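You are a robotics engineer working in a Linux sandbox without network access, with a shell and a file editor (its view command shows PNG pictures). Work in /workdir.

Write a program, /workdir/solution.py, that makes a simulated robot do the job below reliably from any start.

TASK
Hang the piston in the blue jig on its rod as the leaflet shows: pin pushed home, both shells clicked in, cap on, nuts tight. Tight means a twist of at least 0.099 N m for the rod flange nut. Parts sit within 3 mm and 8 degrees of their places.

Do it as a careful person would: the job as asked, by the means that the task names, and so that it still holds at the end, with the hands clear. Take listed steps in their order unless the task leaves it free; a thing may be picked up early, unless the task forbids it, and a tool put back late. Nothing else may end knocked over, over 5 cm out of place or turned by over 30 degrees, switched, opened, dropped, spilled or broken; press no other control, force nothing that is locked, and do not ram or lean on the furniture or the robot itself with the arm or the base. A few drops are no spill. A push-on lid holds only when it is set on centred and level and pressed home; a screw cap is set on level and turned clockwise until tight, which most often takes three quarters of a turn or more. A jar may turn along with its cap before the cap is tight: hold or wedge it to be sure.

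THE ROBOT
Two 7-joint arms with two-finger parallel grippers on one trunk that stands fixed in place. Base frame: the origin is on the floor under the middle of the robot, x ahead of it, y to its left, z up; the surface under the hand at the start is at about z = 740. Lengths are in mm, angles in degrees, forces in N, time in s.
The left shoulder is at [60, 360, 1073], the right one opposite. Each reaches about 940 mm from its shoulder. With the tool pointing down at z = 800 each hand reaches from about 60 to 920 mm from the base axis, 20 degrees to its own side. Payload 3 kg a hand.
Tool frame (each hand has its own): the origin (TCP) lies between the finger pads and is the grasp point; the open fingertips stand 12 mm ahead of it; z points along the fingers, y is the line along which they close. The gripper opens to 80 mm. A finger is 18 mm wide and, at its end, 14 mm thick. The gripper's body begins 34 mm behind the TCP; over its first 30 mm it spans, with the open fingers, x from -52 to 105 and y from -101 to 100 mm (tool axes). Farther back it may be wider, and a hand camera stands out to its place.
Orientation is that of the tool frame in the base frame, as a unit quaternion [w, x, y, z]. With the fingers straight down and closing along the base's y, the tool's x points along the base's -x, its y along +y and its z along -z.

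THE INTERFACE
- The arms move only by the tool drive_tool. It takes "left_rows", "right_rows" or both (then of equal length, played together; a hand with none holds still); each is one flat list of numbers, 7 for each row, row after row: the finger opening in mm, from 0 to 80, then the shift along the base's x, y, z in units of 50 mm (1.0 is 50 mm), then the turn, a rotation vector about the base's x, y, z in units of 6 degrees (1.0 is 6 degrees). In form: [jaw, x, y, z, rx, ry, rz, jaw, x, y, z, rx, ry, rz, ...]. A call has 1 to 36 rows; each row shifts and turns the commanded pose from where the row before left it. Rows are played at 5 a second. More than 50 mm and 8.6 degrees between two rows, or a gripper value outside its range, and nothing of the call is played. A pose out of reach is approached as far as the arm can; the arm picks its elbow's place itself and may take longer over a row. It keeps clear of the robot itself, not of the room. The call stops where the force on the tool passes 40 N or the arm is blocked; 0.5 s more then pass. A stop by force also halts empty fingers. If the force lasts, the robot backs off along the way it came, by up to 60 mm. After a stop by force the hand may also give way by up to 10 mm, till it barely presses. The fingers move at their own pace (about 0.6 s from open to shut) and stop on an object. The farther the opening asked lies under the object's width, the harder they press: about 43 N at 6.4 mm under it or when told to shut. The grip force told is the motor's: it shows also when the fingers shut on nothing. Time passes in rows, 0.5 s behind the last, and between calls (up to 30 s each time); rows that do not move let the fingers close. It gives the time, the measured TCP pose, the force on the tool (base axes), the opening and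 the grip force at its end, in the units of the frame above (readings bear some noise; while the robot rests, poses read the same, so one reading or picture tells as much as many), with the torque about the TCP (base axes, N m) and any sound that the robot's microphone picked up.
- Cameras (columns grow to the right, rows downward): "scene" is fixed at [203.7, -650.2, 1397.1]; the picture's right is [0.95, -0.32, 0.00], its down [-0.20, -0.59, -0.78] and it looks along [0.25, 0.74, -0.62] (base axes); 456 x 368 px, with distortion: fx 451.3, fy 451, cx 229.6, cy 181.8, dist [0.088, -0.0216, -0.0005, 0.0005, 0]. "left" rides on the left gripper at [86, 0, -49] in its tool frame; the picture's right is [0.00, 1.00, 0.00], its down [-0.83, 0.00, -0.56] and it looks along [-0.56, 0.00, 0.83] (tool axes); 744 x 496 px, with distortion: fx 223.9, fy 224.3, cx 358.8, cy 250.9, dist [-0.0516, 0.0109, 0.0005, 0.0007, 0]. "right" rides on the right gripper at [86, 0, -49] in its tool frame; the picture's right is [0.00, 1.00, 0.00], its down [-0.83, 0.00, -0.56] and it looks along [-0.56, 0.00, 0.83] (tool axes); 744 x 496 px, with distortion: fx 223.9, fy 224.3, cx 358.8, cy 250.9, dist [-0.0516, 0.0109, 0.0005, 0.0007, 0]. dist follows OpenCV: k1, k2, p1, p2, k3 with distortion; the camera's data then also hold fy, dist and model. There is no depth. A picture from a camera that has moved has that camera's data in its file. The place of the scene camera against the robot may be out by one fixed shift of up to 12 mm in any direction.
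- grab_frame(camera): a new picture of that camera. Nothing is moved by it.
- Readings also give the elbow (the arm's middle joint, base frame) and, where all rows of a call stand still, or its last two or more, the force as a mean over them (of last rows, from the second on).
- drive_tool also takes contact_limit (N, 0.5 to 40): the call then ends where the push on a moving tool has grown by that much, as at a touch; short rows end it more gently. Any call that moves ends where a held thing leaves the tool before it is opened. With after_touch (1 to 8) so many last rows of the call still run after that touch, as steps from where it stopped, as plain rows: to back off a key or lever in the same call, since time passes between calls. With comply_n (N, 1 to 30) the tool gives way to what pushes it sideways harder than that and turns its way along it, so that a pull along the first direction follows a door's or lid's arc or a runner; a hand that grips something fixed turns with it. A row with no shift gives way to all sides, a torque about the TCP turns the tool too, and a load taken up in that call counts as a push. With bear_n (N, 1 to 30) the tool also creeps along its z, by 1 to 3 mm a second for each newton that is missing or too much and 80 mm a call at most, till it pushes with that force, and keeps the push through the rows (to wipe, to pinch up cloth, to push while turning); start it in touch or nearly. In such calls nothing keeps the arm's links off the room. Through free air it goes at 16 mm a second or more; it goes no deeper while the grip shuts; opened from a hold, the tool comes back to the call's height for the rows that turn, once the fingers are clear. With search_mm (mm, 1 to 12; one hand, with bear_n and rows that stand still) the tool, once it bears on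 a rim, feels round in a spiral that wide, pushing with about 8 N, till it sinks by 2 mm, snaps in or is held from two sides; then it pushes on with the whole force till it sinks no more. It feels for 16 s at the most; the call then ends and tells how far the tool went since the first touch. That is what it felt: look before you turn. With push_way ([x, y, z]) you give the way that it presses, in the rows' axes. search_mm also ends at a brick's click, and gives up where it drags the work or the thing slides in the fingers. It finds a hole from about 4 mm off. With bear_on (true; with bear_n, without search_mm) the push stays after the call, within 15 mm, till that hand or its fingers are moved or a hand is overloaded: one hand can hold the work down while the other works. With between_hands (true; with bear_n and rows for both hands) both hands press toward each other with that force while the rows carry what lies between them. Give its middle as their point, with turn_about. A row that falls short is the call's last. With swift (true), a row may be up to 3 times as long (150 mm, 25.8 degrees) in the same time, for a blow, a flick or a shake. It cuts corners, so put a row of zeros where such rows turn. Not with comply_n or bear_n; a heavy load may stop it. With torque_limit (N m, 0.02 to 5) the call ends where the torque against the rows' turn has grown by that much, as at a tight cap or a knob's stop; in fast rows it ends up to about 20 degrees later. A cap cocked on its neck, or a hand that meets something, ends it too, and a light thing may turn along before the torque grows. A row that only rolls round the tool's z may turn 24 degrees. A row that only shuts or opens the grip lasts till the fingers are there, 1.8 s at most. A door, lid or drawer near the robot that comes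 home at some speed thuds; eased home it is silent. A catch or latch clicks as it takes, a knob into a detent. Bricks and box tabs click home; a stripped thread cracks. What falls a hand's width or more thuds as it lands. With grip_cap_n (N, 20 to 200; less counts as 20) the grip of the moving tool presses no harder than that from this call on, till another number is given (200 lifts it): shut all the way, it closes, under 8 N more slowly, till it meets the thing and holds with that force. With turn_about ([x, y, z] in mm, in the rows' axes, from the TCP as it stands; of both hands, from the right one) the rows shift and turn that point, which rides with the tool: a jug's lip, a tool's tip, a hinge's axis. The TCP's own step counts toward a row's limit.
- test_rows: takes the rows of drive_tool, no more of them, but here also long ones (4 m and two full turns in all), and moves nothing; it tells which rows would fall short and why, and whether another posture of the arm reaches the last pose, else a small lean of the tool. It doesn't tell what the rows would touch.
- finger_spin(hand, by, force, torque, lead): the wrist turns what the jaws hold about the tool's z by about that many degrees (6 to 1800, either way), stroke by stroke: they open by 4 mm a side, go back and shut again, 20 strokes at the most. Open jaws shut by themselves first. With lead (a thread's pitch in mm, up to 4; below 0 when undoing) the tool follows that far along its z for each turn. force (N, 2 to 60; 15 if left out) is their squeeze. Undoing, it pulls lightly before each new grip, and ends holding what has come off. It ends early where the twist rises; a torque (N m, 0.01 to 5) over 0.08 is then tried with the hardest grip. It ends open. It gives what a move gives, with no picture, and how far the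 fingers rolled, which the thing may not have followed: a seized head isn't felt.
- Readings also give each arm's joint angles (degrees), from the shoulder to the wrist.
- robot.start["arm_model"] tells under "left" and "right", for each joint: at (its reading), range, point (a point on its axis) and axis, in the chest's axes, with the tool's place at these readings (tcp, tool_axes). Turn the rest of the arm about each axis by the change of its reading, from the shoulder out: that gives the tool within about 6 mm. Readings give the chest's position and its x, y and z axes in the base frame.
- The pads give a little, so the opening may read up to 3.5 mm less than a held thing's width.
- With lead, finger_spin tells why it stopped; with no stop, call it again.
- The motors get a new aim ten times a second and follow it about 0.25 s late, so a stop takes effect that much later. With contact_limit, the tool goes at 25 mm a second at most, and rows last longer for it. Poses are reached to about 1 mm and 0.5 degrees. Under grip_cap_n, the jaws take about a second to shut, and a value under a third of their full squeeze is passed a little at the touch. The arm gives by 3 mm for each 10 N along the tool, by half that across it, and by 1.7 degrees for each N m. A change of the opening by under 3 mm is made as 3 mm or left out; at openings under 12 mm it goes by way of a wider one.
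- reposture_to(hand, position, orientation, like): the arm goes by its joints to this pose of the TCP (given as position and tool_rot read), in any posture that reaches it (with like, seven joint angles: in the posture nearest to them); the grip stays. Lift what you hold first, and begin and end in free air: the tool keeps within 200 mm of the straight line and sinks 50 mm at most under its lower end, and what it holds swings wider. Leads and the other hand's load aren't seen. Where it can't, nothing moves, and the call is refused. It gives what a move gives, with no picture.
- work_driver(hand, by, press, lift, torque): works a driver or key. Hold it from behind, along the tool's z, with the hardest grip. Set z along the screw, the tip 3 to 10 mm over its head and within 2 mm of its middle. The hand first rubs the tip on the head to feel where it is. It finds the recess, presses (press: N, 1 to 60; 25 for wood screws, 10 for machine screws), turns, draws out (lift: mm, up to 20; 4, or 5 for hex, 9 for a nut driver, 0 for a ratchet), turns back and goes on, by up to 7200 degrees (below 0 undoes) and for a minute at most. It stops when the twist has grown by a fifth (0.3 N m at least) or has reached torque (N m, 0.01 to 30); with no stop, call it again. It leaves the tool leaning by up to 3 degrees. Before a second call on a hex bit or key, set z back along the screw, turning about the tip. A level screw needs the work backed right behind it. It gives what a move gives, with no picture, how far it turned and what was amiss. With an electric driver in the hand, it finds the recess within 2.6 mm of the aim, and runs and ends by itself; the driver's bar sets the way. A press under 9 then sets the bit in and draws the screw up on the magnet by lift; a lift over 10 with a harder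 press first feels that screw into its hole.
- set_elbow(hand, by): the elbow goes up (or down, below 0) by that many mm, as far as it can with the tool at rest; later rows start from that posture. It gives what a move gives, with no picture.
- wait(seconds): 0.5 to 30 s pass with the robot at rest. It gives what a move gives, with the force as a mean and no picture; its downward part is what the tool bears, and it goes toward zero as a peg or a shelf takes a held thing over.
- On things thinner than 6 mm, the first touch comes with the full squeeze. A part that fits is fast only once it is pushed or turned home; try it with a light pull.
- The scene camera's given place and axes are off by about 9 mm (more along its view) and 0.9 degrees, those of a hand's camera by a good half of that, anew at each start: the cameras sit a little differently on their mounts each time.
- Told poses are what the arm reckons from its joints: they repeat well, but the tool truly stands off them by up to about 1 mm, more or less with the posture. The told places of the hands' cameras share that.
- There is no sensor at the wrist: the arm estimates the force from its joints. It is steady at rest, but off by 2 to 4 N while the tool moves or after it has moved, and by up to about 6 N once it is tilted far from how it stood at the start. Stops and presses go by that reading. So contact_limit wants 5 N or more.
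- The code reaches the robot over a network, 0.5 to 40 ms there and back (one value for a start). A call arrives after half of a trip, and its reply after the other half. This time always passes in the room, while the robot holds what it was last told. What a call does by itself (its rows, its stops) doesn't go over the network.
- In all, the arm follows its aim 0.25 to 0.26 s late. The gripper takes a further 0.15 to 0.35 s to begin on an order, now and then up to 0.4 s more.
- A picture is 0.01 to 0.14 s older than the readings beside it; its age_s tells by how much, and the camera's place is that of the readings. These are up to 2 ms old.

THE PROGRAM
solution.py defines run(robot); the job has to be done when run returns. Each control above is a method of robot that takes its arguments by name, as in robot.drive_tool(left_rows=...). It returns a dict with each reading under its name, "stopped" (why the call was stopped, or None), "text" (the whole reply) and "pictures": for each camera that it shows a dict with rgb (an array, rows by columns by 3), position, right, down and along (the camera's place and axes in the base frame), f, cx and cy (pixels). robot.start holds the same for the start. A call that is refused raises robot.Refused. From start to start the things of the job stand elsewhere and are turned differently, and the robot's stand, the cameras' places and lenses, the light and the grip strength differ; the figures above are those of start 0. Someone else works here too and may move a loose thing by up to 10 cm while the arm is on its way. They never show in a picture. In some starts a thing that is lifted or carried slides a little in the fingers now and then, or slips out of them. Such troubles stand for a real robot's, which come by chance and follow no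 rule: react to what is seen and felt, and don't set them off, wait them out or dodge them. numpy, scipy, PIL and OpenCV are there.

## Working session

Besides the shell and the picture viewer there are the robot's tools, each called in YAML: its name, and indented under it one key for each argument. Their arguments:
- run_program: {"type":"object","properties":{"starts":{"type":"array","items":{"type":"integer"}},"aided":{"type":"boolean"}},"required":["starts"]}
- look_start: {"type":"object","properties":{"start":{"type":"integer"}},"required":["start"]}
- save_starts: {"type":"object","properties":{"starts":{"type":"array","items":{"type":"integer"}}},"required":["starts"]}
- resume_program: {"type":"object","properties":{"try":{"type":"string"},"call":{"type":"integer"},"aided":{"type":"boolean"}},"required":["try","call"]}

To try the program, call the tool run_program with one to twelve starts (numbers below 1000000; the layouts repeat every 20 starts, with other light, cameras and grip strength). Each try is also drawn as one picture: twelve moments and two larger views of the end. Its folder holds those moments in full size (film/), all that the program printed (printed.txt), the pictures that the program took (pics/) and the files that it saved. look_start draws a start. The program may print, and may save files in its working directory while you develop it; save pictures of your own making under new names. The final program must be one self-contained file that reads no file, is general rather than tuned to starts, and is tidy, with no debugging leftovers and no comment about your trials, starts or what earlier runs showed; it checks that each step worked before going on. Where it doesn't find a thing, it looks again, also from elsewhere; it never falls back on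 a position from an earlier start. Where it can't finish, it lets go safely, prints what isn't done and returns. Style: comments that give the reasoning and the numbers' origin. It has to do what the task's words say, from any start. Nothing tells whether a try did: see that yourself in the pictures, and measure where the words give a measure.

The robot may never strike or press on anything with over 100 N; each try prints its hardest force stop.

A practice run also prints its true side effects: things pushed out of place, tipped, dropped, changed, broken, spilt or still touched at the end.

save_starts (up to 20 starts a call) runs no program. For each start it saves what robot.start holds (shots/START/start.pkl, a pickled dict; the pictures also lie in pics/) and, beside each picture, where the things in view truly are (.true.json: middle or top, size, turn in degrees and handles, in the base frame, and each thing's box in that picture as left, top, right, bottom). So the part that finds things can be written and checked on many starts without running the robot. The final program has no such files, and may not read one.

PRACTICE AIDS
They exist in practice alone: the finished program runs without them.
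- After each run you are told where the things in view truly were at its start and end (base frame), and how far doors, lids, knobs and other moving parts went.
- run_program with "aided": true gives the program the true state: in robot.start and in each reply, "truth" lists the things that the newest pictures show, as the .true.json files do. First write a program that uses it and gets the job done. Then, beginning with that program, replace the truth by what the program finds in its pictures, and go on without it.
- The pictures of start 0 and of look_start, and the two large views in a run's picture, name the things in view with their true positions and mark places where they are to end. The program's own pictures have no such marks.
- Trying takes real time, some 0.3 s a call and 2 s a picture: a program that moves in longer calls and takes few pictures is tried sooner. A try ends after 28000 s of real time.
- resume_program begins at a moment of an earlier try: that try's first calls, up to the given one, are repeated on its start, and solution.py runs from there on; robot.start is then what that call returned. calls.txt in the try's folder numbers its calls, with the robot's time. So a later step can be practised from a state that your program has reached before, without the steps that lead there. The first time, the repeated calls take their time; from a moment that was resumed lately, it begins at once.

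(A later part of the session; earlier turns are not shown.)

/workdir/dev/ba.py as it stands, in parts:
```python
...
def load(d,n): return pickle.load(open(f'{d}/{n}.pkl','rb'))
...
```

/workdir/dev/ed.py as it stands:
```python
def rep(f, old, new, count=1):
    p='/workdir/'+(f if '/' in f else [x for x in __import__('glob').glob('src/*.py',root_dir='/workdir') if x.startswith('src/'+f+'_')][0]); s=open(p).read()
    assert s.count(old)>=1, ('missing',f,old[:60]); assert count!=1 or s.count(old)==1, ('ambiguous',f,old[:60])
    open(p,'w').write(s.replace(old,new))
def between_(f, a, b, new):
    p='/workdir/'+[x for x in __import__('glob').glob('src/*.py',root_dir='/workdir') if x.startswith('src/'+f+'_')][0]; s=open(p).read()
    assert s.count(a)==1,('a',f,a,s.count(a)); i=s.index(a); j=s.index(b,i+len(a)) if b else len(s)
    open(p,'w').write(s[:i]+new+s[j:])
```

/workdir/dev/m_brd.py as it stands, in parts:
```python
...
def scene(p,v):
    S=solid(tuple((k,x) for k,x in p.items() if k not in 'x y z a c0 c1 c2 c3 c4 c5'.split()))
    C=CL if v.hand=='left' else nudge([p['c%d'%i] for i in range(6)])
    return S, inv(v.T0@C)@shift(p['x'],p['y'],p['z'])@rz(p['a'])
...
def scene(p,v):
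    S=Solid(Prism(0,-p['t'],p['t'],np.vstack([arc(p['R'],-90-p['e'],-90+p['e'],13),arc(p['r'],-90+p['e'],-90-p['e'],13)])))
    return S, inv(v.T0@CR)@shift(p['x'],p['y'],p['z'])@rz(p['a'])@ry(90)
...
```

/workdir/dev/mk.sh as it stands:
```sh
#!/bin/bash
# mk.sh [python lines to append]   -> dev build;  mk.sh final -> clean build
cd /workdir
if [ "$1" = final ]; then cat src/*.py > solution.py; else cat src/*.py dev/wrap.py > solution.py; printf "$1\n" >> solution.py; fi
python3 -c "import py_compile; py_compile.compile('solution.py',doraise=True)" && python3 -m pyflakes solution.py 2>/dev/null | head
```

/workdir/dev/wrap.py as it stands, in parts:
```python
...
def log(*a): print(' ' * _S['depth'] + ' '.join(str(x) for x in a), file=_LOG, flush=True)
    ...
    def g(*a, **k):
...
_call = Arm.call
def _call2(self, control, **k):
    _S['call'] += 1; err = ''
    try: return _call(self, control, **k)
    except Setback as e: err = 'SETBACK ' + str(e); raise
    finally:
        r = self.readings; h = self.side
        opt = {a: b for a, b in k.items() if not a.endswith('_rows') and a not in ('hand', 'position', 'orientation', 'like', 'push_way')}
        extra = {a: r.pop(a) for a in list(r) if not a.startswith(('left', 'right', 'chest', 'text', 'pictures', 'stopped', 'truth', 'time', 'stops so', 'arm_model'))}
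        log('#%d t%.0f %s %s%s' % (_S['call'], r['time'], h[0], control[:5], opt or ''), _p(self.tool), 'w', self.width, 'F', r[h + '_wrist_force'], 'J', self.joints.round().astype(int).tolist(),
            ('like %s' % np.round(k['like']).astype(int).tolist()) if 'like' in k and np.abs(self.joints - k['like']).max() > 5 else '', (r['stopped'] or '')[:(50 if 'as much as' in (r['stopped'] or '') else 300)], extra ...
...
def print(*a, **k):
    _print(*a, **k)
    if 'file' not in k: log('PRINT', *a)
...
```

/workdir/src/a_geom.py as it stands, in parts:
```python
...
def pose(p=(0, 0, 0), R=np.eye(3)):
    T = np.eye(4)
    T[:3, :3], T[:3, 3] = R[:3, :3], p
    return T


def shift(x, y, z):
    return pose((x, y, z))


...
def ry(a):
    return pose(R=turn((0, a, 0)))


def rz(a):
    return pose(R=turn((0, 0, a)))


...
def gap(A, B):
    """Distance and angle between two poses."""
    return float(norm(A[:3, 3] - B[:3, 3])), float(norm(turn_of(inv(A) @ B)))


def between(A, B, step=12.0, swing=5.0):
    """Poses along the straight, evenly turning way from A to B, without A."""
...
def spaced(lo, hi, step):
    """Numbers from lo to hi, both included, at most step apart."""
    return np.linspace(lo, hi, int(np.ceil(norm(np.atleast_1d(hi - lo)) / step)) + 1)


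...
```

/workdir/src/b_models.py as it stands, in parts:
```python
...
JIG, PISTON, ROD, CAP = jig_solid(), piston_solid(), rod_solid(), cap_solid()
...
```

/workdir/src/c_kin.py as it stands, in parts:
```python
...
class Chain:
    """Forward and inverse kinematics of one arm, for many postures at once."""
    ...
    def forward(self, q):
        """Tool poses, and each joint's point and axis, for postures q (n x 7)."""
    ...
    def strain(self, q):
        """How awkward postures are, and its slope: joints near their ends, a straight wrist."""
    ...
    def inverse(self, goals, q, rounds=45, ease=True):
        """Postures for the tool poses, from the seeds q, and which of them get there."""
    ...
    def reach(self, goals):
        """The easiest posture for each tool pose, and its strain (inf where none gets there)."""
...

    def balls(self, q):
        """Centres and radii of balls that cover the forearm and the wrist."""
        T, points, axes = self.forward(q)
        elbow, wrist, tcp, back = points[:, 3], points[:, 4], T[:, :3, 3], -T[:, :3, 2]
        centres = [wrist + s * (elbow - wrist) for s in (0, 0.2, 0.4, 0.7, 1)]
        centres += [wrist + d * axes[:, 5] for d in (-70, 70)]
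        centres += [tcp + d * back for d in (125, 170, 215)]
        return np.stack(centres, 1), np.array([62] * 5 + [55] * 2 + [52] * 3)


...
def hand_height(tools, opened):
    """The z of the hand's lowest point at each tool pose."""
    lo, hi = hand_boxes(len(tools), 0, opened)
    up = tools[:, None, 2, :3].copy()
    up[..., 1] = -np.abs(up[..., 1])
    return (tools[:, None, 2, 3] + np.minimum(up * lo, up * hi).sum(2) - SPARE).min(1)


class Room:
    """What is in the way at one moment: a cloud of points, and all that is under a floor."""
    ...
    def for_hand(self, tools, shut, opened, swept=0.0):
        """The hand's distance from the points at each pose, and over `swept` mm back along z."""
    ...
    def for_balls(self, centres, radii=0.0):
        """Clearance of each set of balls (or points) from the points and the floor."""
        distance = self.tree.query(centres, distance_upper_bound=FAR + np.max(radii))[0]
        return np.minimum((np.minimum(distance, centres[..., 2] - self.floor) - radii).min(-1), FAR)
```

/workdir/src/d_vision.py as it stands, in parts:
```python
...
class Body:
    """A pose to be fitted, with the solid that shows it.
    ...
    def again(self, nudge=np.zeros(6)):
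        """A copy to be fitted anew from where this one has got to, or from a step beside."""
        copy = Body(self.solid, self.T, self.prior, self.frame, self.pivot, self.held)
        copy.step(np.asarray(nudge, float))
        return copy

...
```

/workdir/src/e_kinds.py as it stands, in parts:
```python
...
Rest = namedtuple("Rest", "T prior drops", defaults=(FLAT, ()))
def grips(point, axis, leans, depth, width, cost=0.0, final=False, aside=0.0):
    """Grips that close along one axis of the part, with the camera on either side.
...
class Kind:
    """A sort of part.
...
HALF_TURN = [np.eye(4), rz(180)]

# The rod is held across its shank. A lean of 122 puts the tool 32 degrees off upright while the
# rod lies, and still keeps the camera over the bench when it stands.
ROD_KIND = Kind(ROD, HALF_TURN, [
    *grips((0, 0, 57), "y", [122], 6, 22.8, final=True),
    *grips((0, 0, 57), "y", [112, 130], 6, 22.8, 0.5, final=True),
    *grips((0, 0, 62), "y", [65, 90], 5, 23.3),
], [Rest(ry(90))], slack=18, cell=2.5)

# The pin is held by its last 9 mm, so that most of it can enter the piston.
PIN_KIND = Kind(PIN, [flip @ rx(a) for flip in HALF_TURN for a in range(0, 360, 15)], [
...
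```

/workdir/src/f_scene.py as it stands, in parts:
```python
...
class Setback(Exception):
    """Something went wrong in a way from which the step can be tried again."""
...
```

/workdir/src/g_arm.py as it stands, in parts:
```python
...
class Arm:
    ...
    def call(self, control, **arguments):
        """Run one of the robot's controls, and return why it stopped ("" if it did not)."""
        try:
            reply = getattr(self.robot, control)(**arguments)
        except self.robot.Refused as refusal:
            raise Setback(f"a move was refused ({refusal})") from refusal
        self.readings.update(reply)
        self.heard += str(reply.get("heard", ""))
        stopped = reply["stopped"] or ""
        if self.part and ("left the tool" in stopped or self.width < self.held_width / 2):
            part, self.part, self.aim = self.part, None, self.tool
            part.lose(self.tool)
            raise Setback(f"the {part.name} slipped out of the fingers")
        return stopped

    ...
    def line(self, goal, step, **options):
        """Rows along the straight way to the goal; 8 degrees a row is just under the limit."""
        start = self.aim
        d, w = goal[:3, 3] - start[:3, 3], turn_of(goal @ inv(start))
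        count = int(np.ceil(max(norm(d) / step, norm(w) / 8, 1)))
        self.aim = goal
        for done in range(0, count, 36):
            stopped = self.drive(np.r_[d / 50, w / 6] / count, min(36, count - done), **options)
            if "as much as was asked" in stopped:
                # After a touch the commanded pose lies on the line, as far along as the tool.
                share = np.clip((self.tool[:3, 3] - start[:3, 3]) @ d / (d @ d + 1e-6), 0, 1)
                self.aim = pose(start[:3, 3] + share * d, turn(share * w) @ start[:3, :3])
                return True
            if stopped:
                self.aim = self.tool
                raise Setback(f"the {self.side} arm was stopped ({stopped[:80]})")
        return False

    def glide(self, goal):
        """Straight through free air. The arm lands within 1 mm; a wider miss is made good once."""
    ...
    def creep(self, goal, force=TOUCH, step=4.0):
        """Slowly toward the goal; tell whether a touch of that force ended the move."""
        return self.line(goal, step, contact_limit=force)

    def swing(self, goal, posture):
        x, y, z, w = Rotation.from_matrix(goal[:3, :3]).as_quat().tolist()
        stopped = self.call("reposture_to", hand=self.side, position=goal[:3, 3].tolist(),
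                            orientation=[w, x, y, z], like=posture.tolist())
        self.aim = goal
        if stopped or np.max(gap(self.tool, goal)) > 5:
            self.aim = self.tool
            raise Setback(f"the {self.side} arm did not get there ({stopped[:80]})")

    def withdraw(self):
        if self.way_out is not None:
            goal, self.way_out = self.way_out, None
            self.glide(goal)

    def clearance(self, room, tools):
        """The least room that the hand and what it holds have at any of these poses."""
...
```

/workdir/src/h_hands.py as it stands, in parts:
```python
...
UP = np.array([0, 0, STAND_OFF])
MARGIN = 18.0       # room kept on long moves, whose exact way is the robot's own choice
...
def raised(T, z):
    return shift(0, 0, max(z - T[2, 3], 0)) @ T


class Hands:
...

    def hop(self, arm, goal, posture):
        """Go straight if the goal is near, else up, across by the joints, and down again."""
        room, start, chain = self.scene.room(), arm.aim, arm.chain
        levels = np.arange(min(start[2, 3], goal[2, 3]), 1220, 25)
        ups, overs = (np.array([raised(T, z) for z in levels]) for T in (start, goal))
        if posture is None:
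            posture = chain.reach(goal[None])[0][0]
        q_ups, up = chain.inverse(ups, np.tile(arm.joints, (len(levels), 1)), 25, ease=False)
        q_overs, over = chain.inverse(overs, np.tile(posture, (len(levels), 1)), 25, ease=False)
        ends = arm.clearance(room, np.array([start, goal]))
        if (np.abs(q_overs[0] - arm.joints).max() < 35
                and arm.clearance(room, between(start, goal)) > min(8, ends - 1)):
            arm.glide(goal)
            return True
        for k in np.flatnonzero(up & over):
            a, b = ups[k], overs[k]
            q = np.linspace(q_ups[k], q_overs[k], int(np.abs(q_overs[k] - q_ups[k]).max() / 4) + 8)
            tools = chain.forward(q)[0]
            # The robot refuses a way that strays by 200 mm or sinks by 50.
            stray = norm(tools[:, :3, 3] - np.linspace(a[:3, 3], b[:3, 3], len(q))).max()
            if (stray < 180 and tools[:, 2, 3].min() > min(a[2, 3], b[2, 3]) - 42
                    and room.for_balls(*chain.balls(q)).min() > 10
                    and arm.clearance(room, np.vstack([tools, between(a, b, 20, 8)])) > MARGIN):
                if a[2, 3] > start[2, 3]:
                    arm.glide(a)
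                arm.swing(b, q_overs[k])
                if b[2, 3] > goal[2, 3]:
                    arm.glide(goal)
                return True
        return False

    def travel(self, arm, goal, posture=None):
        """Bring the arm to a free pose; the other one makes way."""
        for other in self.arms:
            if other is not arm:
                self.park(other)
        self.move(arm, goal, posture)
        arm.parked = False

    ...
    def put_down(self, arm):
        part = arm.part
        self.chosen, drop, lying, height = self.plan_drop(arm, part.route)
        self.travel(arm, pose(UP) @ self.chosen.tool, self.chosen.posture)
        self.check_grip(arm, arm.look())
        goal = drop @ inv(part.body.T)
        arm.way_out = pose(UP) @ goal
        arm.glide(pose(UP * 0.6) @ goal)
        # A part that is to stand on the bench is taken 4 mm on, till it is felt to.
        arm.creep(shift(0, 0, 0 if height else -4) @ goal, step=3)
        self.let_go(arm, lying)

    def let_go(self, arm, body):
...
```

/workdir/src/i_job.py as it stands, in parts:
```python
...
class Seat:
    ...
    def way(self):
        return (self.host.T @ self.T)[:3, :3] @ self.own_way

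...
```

```bash
cd /workdir && cat > dev/lg.sh <<'EOF'
#!/bin/bash
# lg.sh RUN [from-pattern] : compact log (J=1 keeps joints)
f=$(ls -d runs/$1*/log.txt | head -1)
if [ -z "$J" ]; then E='s/ J \[[^]]*\]//;'; fi
sed -E "$E"' s/ +$//; s/, /,/g; s/ F \[[^]]*\]( J \[[^]]*\])?$/\1/' $f | grep -v '^ *view [0-9]*$' | awk -v p="$2" 'p==""||$0~p{s=1} s' | cut -c1-${W:-230}
EOF
J=1 dev/lg.sh 022_start1 fit_rod | head -50; echo; J=1 dev/lg.sh 022_start2 fit_rod | head -80
```

```text
=== fit_rod
 APPROACH rod to_go [14.]
  #29 t62 l drive [280.0,520.0,1099.8] w 40.8 J [-18,-56,-15,158,-12,77,-23]
  #30 t65 r repos [279.9,-520.1,1099.7] w 80.0 J [-18,-56,-14,159,-12,77,-24]
  #31 t69 l repos [682.9,226.4,807.0] w 40.8 J [6,43,2,95,20,57,44]
  #33 t70 l drive [685.2,221.8,797.5] w 40.8 J [7,49,4,84,4,68,18]
  locate rod half (25,25): [677.1,221.5,750.3] up [-1.0,0.0,-0.0] score 0.68  TRUE-est [-0.1,-0.5,0.7] tilt 90 yaw -164.0
 PICK rod left grip 1 cost 13.6 [668.4,220.1,755.9] tilt 22 yaw 9
  #35 t72 l drive [684.8,223.0,797.1] w 40.8 J [7,49,4,84,4,68,17]
  #36 t75 l drive{'contact_limit': 8.0} [667.4,220.6,755.2] w 40.8 J [7,51,4,88,4,63,17]
  #37 t76 l drive [667.4,220.6,755.3] w 22.4 J [7,51,4,88,4,63,17]
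  #38 t77 l drive [667.6,221.0,799.7] w 22.4 J [7,46,5,89,4,66,18]
  #39 t78 l drive [668.7,219.4,802.2] w 22.4 J [7,46,5,89,4,66,18]
 CHOSE to fit the rod: left #0 cost 4.4 [645.6,49.4,840.2] tilt 68 yaw -0
 HOP FAILED to [645.7,49.4,881.2] tilt 68 yaw -0
 #40 t79 l drive [668.8,219.5,877.2] w 22.4 J [7,38,5,90,5,73,18]
 #41 t82 l repos [419.6,200.2,1080.2] w 22.4 J [12,-28,10,145,6,63,19]
 HOP FAILED to [645.7,49.4,881.2] tilt 68 yaw -0
PRINT Setback: there is no clear way for the left arm
RECOVER
 PUT DOWN rod
  drop cost 14.8 at [452.4,259.4,751.0] tool tilt 22 yaw -0 up [-1.0,0.0,0.0]
  #42 t84 l repos [510.7,259.4,800.7] w 22.4 J [6,24,5,128,3,49,9]
  refit rod held score 0.65 moved [0.1,-0.0,-0.5] [-0.1,-0.3,0.1] at [520.7,259.3,796.6] TRUE-est [-0.7,-0.3,-0.6] tilt 90 yaw -38.0
  #44 t86 l drive [510.6,259.0,782.4] w 22.4 J [7,27,5,127,3,48,9]
  #45 t88 l drive{'contact_limit': 8.0} [510.2,259.5,755.6] w 22.4 F [0.1,1.8,-1.5] J [7,31,4,127,3,45,9]  stopped in row 11 (left hand): the force on the to
  #46 t90 l drive [510.3,259.4,755.6] w 30.4 J [7,31,4,126,3,45,9]
  #47 t91 l drive [527.8,259.5,797.3] w 30.4 J [6,27,4,124,3,51,9]
=== fit_rod
 APPROACH rod to_go [14.]
  #48 t92 l drive [527.8,259.6,797.2] w 40.4 J [6,27,4,124,3,51,9]
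  #49 t94 l drive [532.6,269.5,804.8] w 40.4 J [0,28,4,123,24,56,26]
  #51 t95 l drive [536.7,259.0,794.5] w 40.4 J [5,33,5,114,3,65,8]
  locate rod half (25,25): [519.9,259.4,750.8] up [-1.0,0.0,0.0] score 0.68  TRUE-est [0.1,-0.4,0.2] tilt 90 yaw -174.0
 PICK rod left grip 0 cost 13.3 [512.0,259.4,755.9] tilt 32 yaw -0
  #53 t97 l drive [535.2,259.4,794.5] w 40.4 J [5,33,5,114,3,64,8]
  #54 t100 l drive{'contact_limit': 8.0} [511.3,259.4,755.5] w 40.4 J [6,35,5,118,3,58,8]
  #55 t101 l drive [511.3,259.5,755.4] w 22.8 J [6,35,5,118,3,58,8]
  #56 t102 l drive [510.9,259.6,800.6] w 22.8 J [5,29,5,120,4,63,8]
 CHOSE to fit the rod: left #0 cost 4.8 [646.1,49.4,841.3] tilt 58 yaw -0
 HOP FAILED to [647.2,52.3,917.3] tilt 58 yaw -40
 #57 t104 l repos [420.2,199.5,1079.9] w 22.8 J [12,-28,11,145,6,63,19]
 HOP FAILED to [647.2,52.3,917.3] tilt 58 yaw -40
PRINT Setback: there is no clear way for the left arm
RECOVER
 PUT DOWN rod
  drop cost 14.8 at [452.4,259.4,751.4] tool tilt 32 yaw -0 up [-1.0,0.0,0.0]
  #58 t107 l repos [511.6,259.9,800.6] w 22.8 J [5,29,5,120,4,63,8]
  refit rod held score 0.68 moved [0.0,0.1,-0.7] [-0.2,-0.2,0.3] at [520.4,259.5,796.9] TRUE-est [-0.4,-0.5,-0.9] tilt 90 yaw -90.0
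  #60 t108 l drive [511.6,259.1,783.0] w 22.8 J [5,32,5,119,4,61,8]

=== fit_rod
 APPROACH rod to_go [12.7]
  #29 t63 r drive [507.3,-76.9,970.8] w 40.9 J [16,4,16,129,-2,47,4]
  #30 t67 r repos [374.1,154.5,960.3] w 40.9 J [4,31,60,112,-32,56,-122]
  #31 t69 r drive [375.1,154.6,810.1] w 40.9 J [15,45,45,112,-46,43,-113]
  #33 t72 r drive [373.7,157.3,800.3] w 40.9 J [19,44,40,112,-43,41,-90]
  locate rod half (25,25): [377.9,156.2,750.5] up [-1.0,-0.0,0.0] score 0.59  TRUE-est [2.1,0.8,0.5] tilt 90 yaw -94.0
 PICK rod right grip 4 cost 21.4 [371.9,156.6,755.5] tilt 0 yaw 176
  #35 t73 r drive [371.6,156.1,800.4] w 40.9 J [19,43,40,112,-43,40,-90]
  #36 t76 r drive{'contact_limit': 8.0} [371.7,156.4,755.4] w 40.9 J [22,48,36,110,-46,38,-88]
  #37 t77 r drive [371.6,156.5,755.6] w 22.6 J [22,48,36,110,-46,38,-88]
  #38 t78 r drive [371.4,156.0,800.9] w 22.6 J [19,43,40,112,-43,41,-90]
 PUT DOWN rod
  drop cost 13.7 at [285.4,258.4,751.0] tool tilt 0 yaw 120 up [-1.0,0.0,0.0]
  #39 t80 r drive [371.5,156.2,925.6] w 22.6 J [11,30,52,114,-30,51,-97]
  #40 t82 r repos [316.4,204.7,925.6] w 22.6 J [22,31,48,110,-29,52,-36]
  #41 t84 r drive [316.7,205.1,800.7] w 22.6 J [30,44,37,108,-39,41,-30]
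  refit rod held score 0.64 moved [0.5,0.1,0.1] [0.2,0.0,-0.6] at [318.9,199.3,795.5] TRUE-est [2.1,-1.3,0.5] tilt 90 yaw 105.0
  #43 t85 r drive [315.5,205.4,783.3] w 22.6 J [30,46,36,108,-42,40,-28]
  #44 t88 r drive{'contact_limit': 8.0} [316.2,206.0,755.9] w 22.6 F [0.5,0.7,-2.5] J [32,49,34,106,-43,38,-27]  stopped in row 11 (right hand): the force on the t
  #45 t90 r drive [315.6,205.2,756.0] w 30.7 J [32,49,34,106,-43,38,-27]
  #46 t91 r drive [316.3,205.4,801.1] w 30.7 J [29,44,38,108,-40,41,-29]
 APPROACH rod to_go [12.7]
  #47 t92 r drive [316.4,205.4,801.0] w 40.6 J [29,44,38,108,-40,41,-29]
  #48 t94 r drive [315.8,205.0,1076.1] w 40.6 J [17,20,54,101,-17,68,-43]
  #49 t97 r repos [334.0,194.3,1075.9] w 40.6 J [66,17,-12,97,35,79,63]
  #50 t99 r drive [334.9,194.3,803.8] w 40.6 J [63,40,-7,102,45,56,45]
  #52 t101 r drive [327.0,185.3,794.6] w 40.6 J [66,34,-5,117,72,31,58]
  locate rod half (25,25): [320.8,198.3,750.7] up [-1.0,0.0,-0.0] score 0.61  TRUE-est [-0.8,0.7,0.3] tilt 90 yaw 126.0
  #54 t103 l drive [279.8,519.8,1100.0] w 40.9 J [-18,-56,-14,159,-12,77,-24]
  #55 t106 r drive [327.5,185.9,1144.3] w 40.6 J [68,0,-10,113,35,56,100]
  #56 t109 r repos [279.3,-520.4,1144.3] w 40.6 J [-18,-56,-13,152,-11,83,-24]
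  #57 t110 r drive [280.1,-519.8,1100.1] w 40.6 J [-18,-56,-14,159,-12,77,-24]
  #58 t113 l repos [327.6,195.2,807.3] w 40.9 J [-29,13,54,156,-13,39,19]
  #60 t114 l drive [325.0,191.1,797.8] w 40.9 J [-21,15,51,155,-35,41,3]
  locate rod half (25,25): [320.4,199.0,750.4] up [-1.0,0.0,-0.0] score 0.66  TRUE-est [-0.4,-0.0,0.6] tilt 90 yaw 126.0
 PICK rod left grip 1 cost 13.7 [316.0,206.6,756.0] tilt 22 yaw -60
  #62 t116 l drive [324.1,191.5,798.0] w 40.9 J [-21,15,52,156,-35,41,3]
  #63 t119 l drive{'contact_limit': 8.0} [315.8,206.0,755.9] w 40.9 J [-15,23,41,155,-48,38,12]
  #64 t120 l drive [315.7,206.0,755.9] w 22.6 J [-15,23,41,155,-48,38,12]
  #65 t121 l drive [316.3,206.1,801.4] w 22.6 J [-24,12,54,158,-33,40,0]
 CHOSE to fit the rod: left #0 cost 4.2 [444.1,49.6,841.2] tilt 68 yaw -0
 #66 t124 l drive [315.1,205.7,976.2] w 22.6 J [-10,-34,46,156,14,69,-40]
 #67 t124 l repos [315.1,205.7,976.2] w 22.6 F [-0.4,-1.1,-4.4] J [-10,-34,46,156,14,69,-40] like [40,-7,2,152,-153,34,-196]   SETBACK a move was refused (it found no way there; nothing moved)
PRINT Setback: a move was refused (it found no way there; nothing moved)
RECOVER
 PUT DOWN rod
  drop cost 13.9 at [247.3,303.3,751.0] tool tilt 22 yaw -40 up [-1.0,0.0,0.0]
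  #68 t126 l repos [292.1,264.8,801.5] w 22.6 J [-24,2,47,167,-14,34,-3]
  refit rod held score 0.64 moved [-0.1,-0.0,-0.4] [0.0,0.5,0.0] at [298.7,259.2,796.3] TRUE-est [0.3,-0.2,0.7] tilt 90 yaw 84.0
  #70 t127 l drive [292.8,265.1,783.1] w 22.6 J [-24,9,42,166,-27,31,6]
  #71 t130 l drive{'contact_limit': 8.0} [293.1,265.4,755.7] w 22.6 F [-0.1,-1.3,-2.9] J [-21,18,35,163,-42,29,17]  stopped in row 11 (left hand): the force on the to
  #72 t131 l drive [293.2,265.4,755.7] w 30.7 J [-21,18,35,163,-42,29,17]
  #73 t132 l drive [305.2,254.7,797.9] w 30.7 J [-28,6,49,164,-20,34,2]
=== fit_rod
 APPROACH rod to_go [12.7]
  #74 t134 l drive [305.4,254.6,797.7] w 40.6 J [-28,6,49,164,-20,34,2]
  #75 t135 l drive [315.6,259.7,804.4] w 40.6 J [-32,11,45,157,1,46,15]
  #77 t137 l drive [312.1,249.6,794.4] w 40.6 J [-23,15,46,155,-25,49,7]
  locate rod half (25,25): [299.0,260.1,750.4] up [-1.0,-0.0,-0.0] score 0.69  TRUE-est [1.0,-0.1,0.6] tilt 90 yaw 146.0
 PICK rod left grip 1 cost 17.1 [292.3,265.7,756.0] tilt 22 yaw -40
  #79 t139 l drive [306.3,255.3,798.1] w 40.6 J [-28,6,49,164,-20,34,1]
  #80 t142 l drive{'contact_limit': 8.0} [292.6,266.1,755.7] w 40.6 J [-21,18,35,163,-42,30,16]
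  #81 t143 l drive [292.4,266.2,755.6] w 22.6 J [-21,18,35,163,-42,30,16]
  #82 t144 l drive [292.2,266.5,800.9] w 22.6 J [-28,2,51,168,-15,33,-3]
 CHOSE to fit the rod: left #0 cost 7.2 [444.5,49.6,840.6] tilt 68 yaw -0
 #83 t146 l drive [292.4,266.0,975.7] w 22.6 J [-11,-41,38,163,16,74,-32]
 #84 t146 l repos [292.4,266.0,975.7] w 22.6 F [-0.8,-1.2,-4.3] J [-11,-41,38,163,16,74,-32] like [40,-7,1,152,-153,35,-196]   SETBACK a move was refused (it found no way there; nothing moved)
PRINT Setback: a move was refused (it found no way there; nothing moved)
RECOVER
 PUT DOWN rod
  drop cost 13.9 at [247.3,303.3,751.0] tool tilt 22 yaw -40 up [-1.0,0.0,0.0]
  #85 t148 l repos [292.7,265.2,801.4] w 22.6 J [-23,2,46,168,-14,33,-4]
  refit rod held score 0.65 moved [-0.6,-0.0,-0.5] [0.0,0.5,0.0] at [300.4,258.9,796.5] TRUE-est [-0.4,0.1,0.5] tilt 90 yaw -82.0
  #87 t149 l drive [291.7,265.7,783.6] w 22.6 J [-27,9,45,166,-28,31,6]
  #88 t152 l drive{'contact_limit': 8.0} [292.3,266.2,755.5] w 22.6 F [0.8,-0.2,-3.2] J [-21,18,35,163,-42,29,16]  stopped in row 11 (left hand): the force on the tool passed its limit at 40 N (the readings are from after the stop
PRINT Setback: the left arm was stopped (stopped in row 11 (left hand): the force on the tool passed its limit at 40 N (t)
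RECOVER
 #89 t153 l drive [292.1,266.1,800.6] w 22.6 J [-29,2,52,168,-15,32,-3]
 PUT DOWN rod
```

```bash
cd /workdir && python3 -c "
import pickle;d=pickle.load(open('shots/0/start.pkl','rb'));m=d['arm_model']
for h in m: 
    if isinstance(m[h],dict):
        for k,v in m[h].items(): print(h,k,v)
"; grep -n "passed its limit" runs/022_start2/log.txt | head -2 | cut -c1-600; sed -n 60,70p runs/022_start2/calls.txt | cut -c1-250
```

```text
left at [7.12, -14.75, 8.48, 138.85, 2.6, 55.73, 13.84]
left range [[-164.0, 164.0], [-99.0, 99.0], [-164.0, 164.0], [6.0, 174.0], [-164.0, 164.0], [-33.0, 179.0], [-209.0, 119.0]]
left point [[60.0, 360.0, 0.0], [60.0, 360.0, 0.0], [-19.8, 370.0, 305.6], [57.0, 348.1, 326.4], [409.3, 257.4, 178.5], [409.3, 257.4, 178.5], [494.8, 236.3, 71.5]]
left axis [[0.0, 0.0, -1.0], [0.1239, 0.9923, 0.0], [0.2527, -0.0315, -0.967], [0.264, 0.9638, 0.0375], [-0.8027, 0.198, 0.5625], [0.2394, 0.9709, 0.0], [-0.0006, 0.0002, 1.0]]
left slides [False, False, False, False, False, False, False]
left tcp [494.9, 236.3, -28.5]
left tool_axes [[-1.0, 0.0001, -0.0006], [0.0001, 1.0, -0.0002], [0.0006, -0.0002, -1.0]]
right at [13.81, 12.11, 4.13, 111.53, -1.03, 56.37, 18.41]
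right range [[-164.0, 164.0], [-99.0, 99.0], [-164.0, 164.0], [6.0, 174.0], [-164.0, 164.0], [-33.0, 179.0], [-209.0, 119.0]]
right point [[60.0, -360.0, 0.0], [60.0, -360.0, 0.0], [124.4, -344.2, 309.0], [201.1, -319.2, 291.7], [548.3, -205.1, 147.8], [548.3, -205.1, 147.8], [631.8, -177.3, 40.9]]
right axis [[0.0, 0.0, 1.0], [-0.2387, 0.9711, 0.0], [0.2038, 0.0501, 0.9777], [-0.3064, 0.9518, 0.0151], [0.7902, 0.2632, -0.5535], [-0.3159, 0.9488, 0.0002], [0.0002, 0.0003, -1.0]]
right slides [False, False, False, False, False, False, False]
right tcp [631.9, -177.3, -59.1]
right tool_axes [[-1.0, -0.0001, -0.0002], [-0.0001, 1.0, 0.0003], [0.0002, 0.0003, -1.0]]
126:  #88 t152 l drive{'contact_limit': 8.0} [292.3, 266.2, 755.5] w 22.6 F [0.8, -0.2, -3.2] J [-21, 18, 35, 163, -42, 29, 16]  stopped in row 11 (left hand): the force on the tool passed its limit at 40 N (the readings are from after the stop); the commanded pose is now the measured one  
127:PRINT Setback: the left arm was stopped (stopped in row 11 (left hand): the force on the tool passed its limit at 40 N (t)
60 114.3 s drive_tool
61 114.3 s grab_frame
62 116.0 s drive_tool
63 119.0 s drive_tool
64 120.3 s drive_tool
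65 121.2 s drive_tool
66 123.6 s drive_tool
67 125.7 s reposture_to
68 125.7 s grab_frame
69 127.0 s drive_tool
70 129.8 s drive_tool
```

```bash
cd /workdir && cat > dev/t_ik.py <<'EOF'
exec(open('/workdir/dev/common.py').read())
st=pickle.load(open('shots/0/start.pkl','rb'))
chest=pose(st['chest position'])
ch={h:Chain(st['arm_model'][h],chest) for h in ('left','right')}
rng=np.random.default_rng(0)
c=ch['left']
for x in (450,550,650,750):
  for y in (100,-100):
    for lean in (130,):
      for yaw in (0,180):
        T=shift(x,y,783)@rz(yaw)@grips((0,0,57),'y',[lean],6,22)[1].T
        q0=rng.uniform(c.lo*.7,c.hi*.7,(80,7)); q0[:,0]=rng.uniform(-40,80,80); q0[:,1]=rng.uniform(-30,60,80); q0[:,2]=rng.uniform(-90,90,80);q0[:,3]=120
        q,ok=c.inverse(np.tile(T,(80,1,1)),q0,80)
        cost=c.strain(q)[0]; out=[]
        for k in np.argsort(cost):
            if ok[k] and all(np.abs(q[k]-o).max()>35 for o,_ in out): out.append((q[k],cost[k]))
        print(x,y,lean,yaw,T[:3,2].round(1),'camx',T[:3,0].round(1),' | '.join('%.1f %s'%(cc,o.round().astype(int).tolist()) for o,cc in out[:3]))
EOF
python3 dev/t_ik.py
```

```text
450 100 130 0 [ 0.8  0.  -0.6] camx [0.6 0.  0.8] 0.6 [14, 12, 25, 148, -124, 39, -26] | 1.6 [-75, -28, 117, 143, -130, 16, 0]
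450 100 130 180 [-0.8  0.  -0.6] camx [-0.6 -0.   0.8] 0.0 [12, 35, 14, 107, 13, 85, 21] | 0.6 [-100, -66, 112, 102, 58, 115, -13] | 1.7 [150, -62, -117, 106, -23, 88, 50]
450 -100 130 0 [ 0.8  0.  -0.6] camx [0.6 0.  0.8] 0.2 [43, 28, 14, 122, -97, 45, -42] | 0.5 [88, 32, -35, 122, -83, 25, -42] | 1.5 [-63, -54, 117, 129, -32, 2, -73]
450 -100 130 180 [-0.8  0.  -0.6] camx [-0.6 -0.   0.8] 0.0 [29, 53, 15, 77, 19, 91, 36] | 0.8 [-103, -76, 112, 72, 80, 123, 13]
550 100 130 0 [ 0.8  0.  -0.6] camx [0.6 0.  0.8] 0.6 [-4, 24, 34, 135, -128, 38, -38] | 2.3 [-97, -35, 128, 126, -140, 10, 5]
550 100 130 180 [-0.8  0.  -0.6] camx [-0.6 -0.   0.8] 0.0 [14, 49, 10, 80, 10, 98, 21] | 1.0 [-117, -78, 108, 75, 66, 126, -9] | 2.4 [157, -79, -110, 78, -36, 106, 51]
550 -100 130 0 [ 0.8  0.  -0.6] camx [0.6 0.  0.8] 0.2 [35, 35, 14, 110, -100, 41, -50] | 0.5 [72, 38, -28, 110, -84, 22, -49] | 1.4 [100, 57, -58, 117, -30, 0, -82]
550 -100 130 180 [-0.8  0.  -0.6] camx [-0.6 -0.   0.8] 
650 100 130 0 [ 0.8  0.  -0.6] camx [0.6 0.  0.8] 0.6 [-14, 38, 40, 119, -127, 38, -53] | 1.4 [74, 51, -47, 128, 6, -25, -134] | 2.0 [-98, -61, 117, 126, -27, -27, -95]
650 100 130 180 [-0.8  0.  -0.6] camx [-0.6 -0.   0.8] 
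650 -100 130 0 [ 0.8  0.  -0.6] camx [0.6 0.  0.8] 0.2 [27, 45, 17, 95, -99, 38, -61] | 0.6 [57, 46, -21, 95, -79, 19, -61] | 1.8 [-95, -62, 128, 103, -8, 1, -107]
650 -100 130 180 [-0.8  0.  -0.6] camx [-0.6 -0.   0.8] 
750 100 130 0 [ 0.8  0.  -0.6] camx [0.6 0.  0.8] 0.5 [-9, 48, 33, 99, -121, 31, -65] | 1.1 [58, 56, -42, 109, -4, -17, -131] | 1.9 [-118, -61, 126, 105, -38, -18, -93]
750 100 130 180 [-0.8  0.  -0.6] camx [-0.6 -0.   0.8] 
750 -100 130 0 [ 0.8  0.  -0.6] camx [0.6 0.  0.8] 0.3 [29, 57, 9, 73, -87, 31, -77] | 1.9 [-108, -74, 130, 80, 21, 8, -135]
750 -100 130 180 [-0.8  0.  -0.6] camx [-0.6 -0.   0.8] 
```

```bash
cd /workdir && sed -i "s/6,22)\[1\].T/6,22)[0].T/; s/for lean in (130,)/for lean in (122,135)/" dev/t_ik.py && python3 dev/t_ik.py; python3 - <<'EOF'
exec(open('/workdir/dev/common.py').read())
itself=Room(-np.inf,[Body(ROD,np.eye(4))])
for z in (40,50,57,65):
  for lean in (95,100,106,112,122,130,135,140):
    print(z,lean,[ (round(itself.for_hand(g.T[None],200,200)[0],1), round(hand_height((ROD_KIND.rests[0].T@ROD_KIND.twins@g.T),41).max(),1)) for g in grips((0,0,z),'y',[lean],6,22.8)])
EOF
```

```text
450 100 122 0 [ 0.8  0.  -0.5] camx [-0.5  0.  -0.8] 1.8 [37, 12, 5, 150, -127, 47, -198] | 3.0 [137, 86, -61, 141, 139, 12, -32]
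450 100 122 180 [-0.8  0.  -0.5] camx [ 0.5 -0.  -0.8] 0.1 [-10, 48, 40, 101, -1, 92, -147] | 1.7 [148, -77, -110, 99, -29, 100, -123]
450 100 135 0 [ 0.7  0.  -0.7] camx [-0.7  0.  -0.7] 1.5 [-42, -83, 114, 146, 121, 28, -20] | 2.1 [125, 62, -62, 140, 132, 9, -47] | 2.3 [-70, -44, 121, 158, 9, -26, 58]
450 100 135 180 [-0.7  0.  -0.7] camx [ 0.7 -0.  -0.7] 0.1 [-14, 40, 43, 111, -5, 78, -146]
450 -100 122 0 [ 0.8  0.  -0.5] camx [-0.5  0.  -0.8] 1.8 [-50, -79, 118, 127, 51, 4, 48] | 2.0 [129, 76, -62, 128, 43, 3, 54]
450 -100 122 180 [-0.8  0.  -0.5] camx [ 0.5 -0.  -0.8] 0.1 [24, 60, 22, 68, 17, 99, -141] | 1.1 [-110, -77, 117, 63, 80, 129, -163]
450 -100 135 0 [ 0.7  0.  -0.7] camx [-0.7  0.  -0.7] 1.3 [-47, -87, 109, 122, 83, 29, 21] | 1.5 [-58, -62, 121, 127, 44, 6, 42] | 1.5 [120, 59, -58, 129, 32, 4, 51]
450 -100 135 180 [-0.7  0.  -0.7] camx [ 0.7 -0.  -0.7] 0.1 [19, 52, 29, 82, 7, 84, -138] | 0.9 [-100, -72, 114, 77, 75, 116, -168]
550 100 122 0 [ 0.8  0.  -0.5] camx [-0.5  0.  -0.8] 2.0 [34, 21, -1, 135, -133, 39, -200] | 2.7 [118, 86, -65, 128, 145, 14, -48]
550 100 122 180 [-0.8  0.  -0.5] camx [ 0.5 -0.  -0.8] 0.1 [2, 60, 27, 70, 1, 107, -151]
550 100 135 0 [ 0.7  0.  -0.7] camx [-0.7  0.  -0.7] 1.7 [105, 61, -60, 127, 130, 9, -56] | 1.8 [-59, -92, 109, 133, 122, 35, -25] | 2.0 [-90, -46, 125, 144, -2, -25, 57]
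550 100 135 180 [-0.7  0.  -0.7] camx [ 0.7 -0.  -0.7] 0.1 [-5, 51, 35, 86, -6, 91, -149] | 2.2 [153, -83, -103, 83, -44, 105, -125]
550 -100 122 0 [ 0.8  0.  -0.5] camx [-0.5  0.  -0.8] 1.7 [110, 75, -60, 117, 35, -2, 52] | 1.8 [-69, -75, 120, 117, 38, -2, 50] | 2.4 [-61, -94, 111, 110, 82, 15, 22]
550 -100 122 180 [-0.8  0.  -0.5] camx [ 0.5 -0.  -0.8] 
550 -100 135 0 [ 0.7  0.  -0.7] camx [-0.7  0.  -0.7] 1.4 [101, 58, -54, 117, 23, 2, 50] | 1.6 [-76, -63, 125, 115, 42, 5, 36] | 1.7 [-62, -93, 106, 110, 89, 32, 13]
550 -100 135 180 [-0.7  0.  -0.7] camx [ 0.7 -0.  -0.7] 0.4 [28, 76, 20, 33, 8, 108, -140]
650 100 122 0 [ 0.8  0.  -0.5] camx [-0.5  0.  -0.8] 2.0 [50, 34, -24, 116, -136, 24, -194] | 2.5 [98, 82, -66, 111, 146, 12, -60]
650 100 122 180 [-0.8  0.  -0.5] camx [ 0.5 -0.  -0.8] 
650 100 135 0 [ 0.7  0.  -0.7] camx [-0.7  0.  -0.7] 1.2 [63, 43, -32, 126, 26, -21, 18] | 1.5 [86, 60, -53, 111, 119, 6, -56] | 2.0 [-108, -48, 132, 128, -8, -20, 54]
650 100 135 180 [-0.7  0.  -0.7] camx [ 0.7 -0.  -0.7] 0.6 [13, 78, 21, 27, -3, 118, -155]
650 -100 122 0 [ 0.8  0.  -0.5] camx [-0.5  0.  -0.8] 1.6 [94, 76, -58, 102, 29, -2, 51] | 2.0 [-86, -78, 121, 101, 39, -1, 43]
650 -100 122 180 [-0.8  0.  -0.5] camx [ 0.5 -0.  -0.8] 
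650 -100 135 0 [ 0.7  0.  -0.7] camx [-0.7  0.  -0.7] 1.2 [83, 61, -48, 102, 13, 5, 51] | 1.3 [-83, -82, 115, 95, 73, 21, 14] | 1.6 [21, 47, 23, 94, -94, 38, 111]
650 -100 135 180 [-0.7  0.  -0.7] camx [ 0.7 -0.  -0.7] 
750 100 122 0 [ 0.8  0.  -0.5] camx [-0.5  0.  -0.8] 1.6 [53, 57, -28, 105, 34, -28, 10] | 2.2 [80, 82, -63, 91, 135, 8, -57] | 2.2 [-115, -65, 130, 109, 3, -25, 53]
750 100 122 180 [-0.8  0.  -0.5] camx [ 0.5 -0.  -0.8] 
750 100 135 0 [ 0.7  0.  -0.7] camx [-0.7  0.  -0.7] 1.1 [53, 51, -32, 107, 14, -12, 25] | 1.2 [-20, 55, 47, 99, -116, 37, 100] | 1.6 [28, 53, 8, 84, 91, -27, -72]
750 100 135 180 [-0.7  0.  -0.7] camx [ 0.7 -0.  -0.7] 
750 -100 122 0 [ 0.8  0.  -0.5] camx [-0.5  0.  -0.8] 1.6 [76, 81, -57, 81, 22, 3, 53]
750 -100 122 180 [-0.8  0.  -0.5] camx [ 0.5 -0.  -0.8] 
750 -100 135 0 [ 0.7  0.  -0.7] camx [-0.7  0.  -0.7] 0.8 [34, 57, 1, 73, -68, 26, 92] | 0.9 [63, 65, -39, 79, -3, 12, 57]
750 -100 135 180 [-0.7  0.  -0.7] camx [ 0.7 -0.  -0.7] 
40 95 [(np.float64(22.2), np.float64(4.0)), (np.float64(19.3), np.float64(4.0))]
40 100 [(np.float64(19.6), np.float64(3.3)), (np.float64(13.2), np.float64(3.3))]
40 106 [(np.float64(16.1), np.float64(2.6)), (np.float64(3.7), np.float64(2.6))]
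40 112 [(np.float64(10.0), np.float64(1.9)), (np.float64(-3.3), np.float64(1.9))]
40 122 [(np.float64(0.7), np.float64(1.0)), (np.float64(-4.5), np.float64(-15.4))]
40 130 [(np.float64(-2.9), np.float64(0.5)), (np.float64(-4.5), np.float64(-30.9))]
40 135 [(np.float64(-4.5), np.float64(0.3)), (np.float64(-4.5), np.float64(-40.2))]
40 140 [(np.float64(-4.5), np.float64(-2.5)), (np.float64(-4.5), np.float64(-49.1))]
50 95 [(np.float64(22.2), np.float64(4.0)), (np.float64(20.1), np.float64(4.0))]
50 100 [(np.float64(19.6), np.float64(3.3)), (np.float64(14.9), np.float64(3.3))]
50 106 [(np.float64(16.1), np.float64(2.6)), (np.float64(6.3), np.float64(2.6))]
50 112 [(np.float64(10.8), np.float64(1.9)), (np.float64(-1.9), np.float64(1.9))]
50 122 [(np.float64(2.9), np.float64(1.0)), (np.float64(-4.5), np.float64(-15.4))]
50 130 [(np.float64(-0.7), np.float64(0.5)), (np.float64(-4.5), np.float64(-30.9))]
50 135 [(np.float64(-4.5), np.float64(0.3)), (np.float64(-4.5), np.float64(-40.2))]
50 140 [(np.float64(-4.5), np.float64(-2.5)), (np.float64(-4.5), np.float64(-49.1))]
57 95 [(np.float64(22.2), np.float64(4.0)), (np.float64(20.7), np.float64(4.0))]
57 100 [(np.float64(19.6), np.float64(3.3)), (np.float64(16.1), np.float64(3.3))]
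57 106 [(np.float64(16.1), np.float64(2.6)), (np.float64(8.1), np.float64(2.6))]
57 112 [(np.float64(12.2), np.float64(1.9)), (np.float64(-0.0), np.float64(1.9))]
57 122 [(np.float64(5.2), np.float64(1.0)), (np.float64(-3.3), np.float64(-15.4))]
57 130 [(np.float64(-0.8), np.float64(0.5)), (np.float64(-4.5), np.float64(-30.9))]
57 135 [(np.float64(-3.3), np.float64(0.3)), (np.float64(-4.5), np.float64(-40.2))]
57 140 [(np.float64(-4.5), np.float64(-2.5)), (np.float64(-4.5), np.float64(-49.1))]
65 95 [(np.float64(22.2), np.float64(4.0)), (np.float64(21.4), np.float64(4.0))]
65 100 [(np.float64(19.6), np.float64(3.3)), (np.float64(17.5), np.float64(3.3))]
65 106 [(np.float64(16.1), np.float64(2.6)), (np.float64(10.3), np.float64(2.6))]
65 112 [(np.float64(12.3), np.float64(1.9)), (np.float64(2.5), np.float64(1.9))]
65 122 [(np.float64(5.3), np.float64(1.0)), (np.float64(-3.3), np.float64(-15.4))]
65 130 [(np.float64(-0.3), np.float64(0.5)), (np.float64(-3.3), np.float64(-30.9))]
65 135 [(np.float64(-4.0), np.float64(0.3)), (np.float64(-4.5), np.float64(-40.2))]
65 140 [(np.float64(-4.5), np.float64(-2.5)), (np.float64(-4.5), np.float64(-49.1))]
```

```bash
cd /workdir && python3 - <<'EOF'
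exec(open('/workdir/dev/ed.py').read())
between_('e','# The rod is held across','# The pin is held','''# The rod is held across its shank. With the camera on the small end's side, a lean of 122 keeps
# the camera over the bench when the rod stands; on the other side, 108 keeps it off the studs.
ROD_KIND = Kind(ROD, HALF_TURN, [
    *grips((0, 0, 57), "y", [122], 6, 22.8, 0.5, final=True),
    *grips((0, 0, 62), "y", [108], 5, 23.3, final=True),
    *grips((0, 0, 62), "y", [65, 90], 5, 23.3),
], [Rest(ry(90))], slack=18, cell=2.5)

''')
rep('c','''    def balls(self, q):''','''    def course(self, q0, q1):
        """Postures from q0 to q1, up to 50 degrees apart, that keep the TCP on a straight line."""
        q = spaced(q0, q1, 50)
        tools = self.forward(q)[0]
        tools[:, :3, 3] = np.linspace(tools[0, :3, 3], tools[-1, :3, 3], len(q))
        on_line, there = self.inverse(tools, q, 20, ease=False)
        return np.where(there[:, None], on_line, q)

    def balls(self, q):''')
between_('h','    def hop(self','    def travel','''    def hop(self, arm, goal, posture):
        """Go straight if the goal is near, else up, across by the joints, and down again."""
        room, start, chain = self.scene.room(), arm.aim, arm.chain
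        levels = np.arange(min(start[2, 3], goal[2, 3]), 1220, 25)
        ups, overs = (np.array([raised(T, z) for z in levels]) for T in (start, goal))
        if posture is None:
            posture = chain.reach(goal[None])[0][0]
        q_ups, up = chain.inverse(ups, np.tile(arm.joints, (len(levels), 1)), 25, ease=False)
        q_overs, over = chain.inverse(overs, np.tile(posture, (len(levels), 1)), 25, ease=False)
        ends = arm.clearance(room, np.array([start, goal]))
        if (np.abs(q_overs[0] - arm.joints).max() < 35
                and arm.clearance(room, between(start, goal)) > min(8, ends - 1)):
            arm.glide(goal)
            return True
        for k in np.flatnonzero(up & over):
            stops = chain.course(q_ups[k], q_overs[k])
            q = np.vstack([spaced(a, b, 4) for a, b in zip(stops, stops[1:])])
            if (room.for_balls(*chain.balls(q)).min() > 10
                    and arm.clearance(room, chain.forward(q)[0]) > MARGIN):
                if ups[k][2, 3] > start[2, 3]:
                    arm.glide(ups[k])
                tools = [*chain.forward(stops)[0][1:-1], overs[k]]
                if not all(arm.swing(tool, q) for tool, q in zip(tools, stops[1:])):
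                    return False
                if overs[k][2, 3] > goal[2, 3]:
                    arm.glide(goal)
                return True
        return False

''')
rep('c','up to 50 degrees apart','about 80 degrees apart')
rep('c','q = spaced(q0, q1, 50)','q = np.linspace(q0, q1, 2 + int(np.abs(q1 - q0).max() / 80))')
rep('g','''        try:
            reply = getattr(self.robot, control)(**arguments)
        except self.robot.Refused as refusal:
            raise Setback(f"a move was refused ({refusal})") from refusal
''','''        try:
            reply = getattr(self.robot, control)(**arguments)
        except self.robot.Refused as refusal:
            return f"refused: {refusal}"
''')
between_('g','    def swing(self','    def withdraw','''    def swing(self, goal, posture):
        """By the joints; tell whether the robot found a way."""
        x, y, z, w = Rotation.from_matrix(goal[:3, :3]).as_quat().tolist()
        stopped = self.call("reposture_to", hand=self.side, position=goal[:3, 3].tolist(),
                            orientation=[w, x, y, z], like=posture.tolist())
        there = not stopped and np.max(gap(self.tool, goal)) < 5
        self.aim = goal if there else self.tool
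        return there

''')
rep('g','''            if stopped:
                self.aim = self.tool
                raise''','''            if stopped:
                self.aim = self.tool
                if "contact_limit" in options and "passed its limit" in stopped:
                    return True
                raise''')
rep('h','''        arm.glide(pose(UP * 0.6) @ goal)
        # A part that is to stand on the bench is taken 4 mm on, till it is felt to.
        arm.creep(shift(0, 0, 0 if height else -4) @ goal, step=3)
''','''        arm.glide(pose(UP * 0.6) @ goal)
        # A part that is to stand on the bench is taken 4 mm on, slowly, till it is felt to.
        if not arm.creep(shift(0, 0, 0 if height else 4) @ goal) and not height:
            arm.creep(shift(0, 0, -4) @ goal, step=1)
''')
rep('dev/wrap.py',"    try: return _call(self, control, **k)\n","    try: err = x = _call(self, control, **k); err = x * x.startswith('refused'); return x\n")
EOF
python3 - <<'EOF'
exec(open('/workdir/dev/common.py').read())
print(len(ROD_KIND.grips),ROD_KIND.final,ROD_KIND.takes)
EOF
dev/mk.sh "TRIES=4"
```

```text
12 [ True  True  True  True  True  True False False False False False False] [[ True False  True False  True False False False  True False  True False]]
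```

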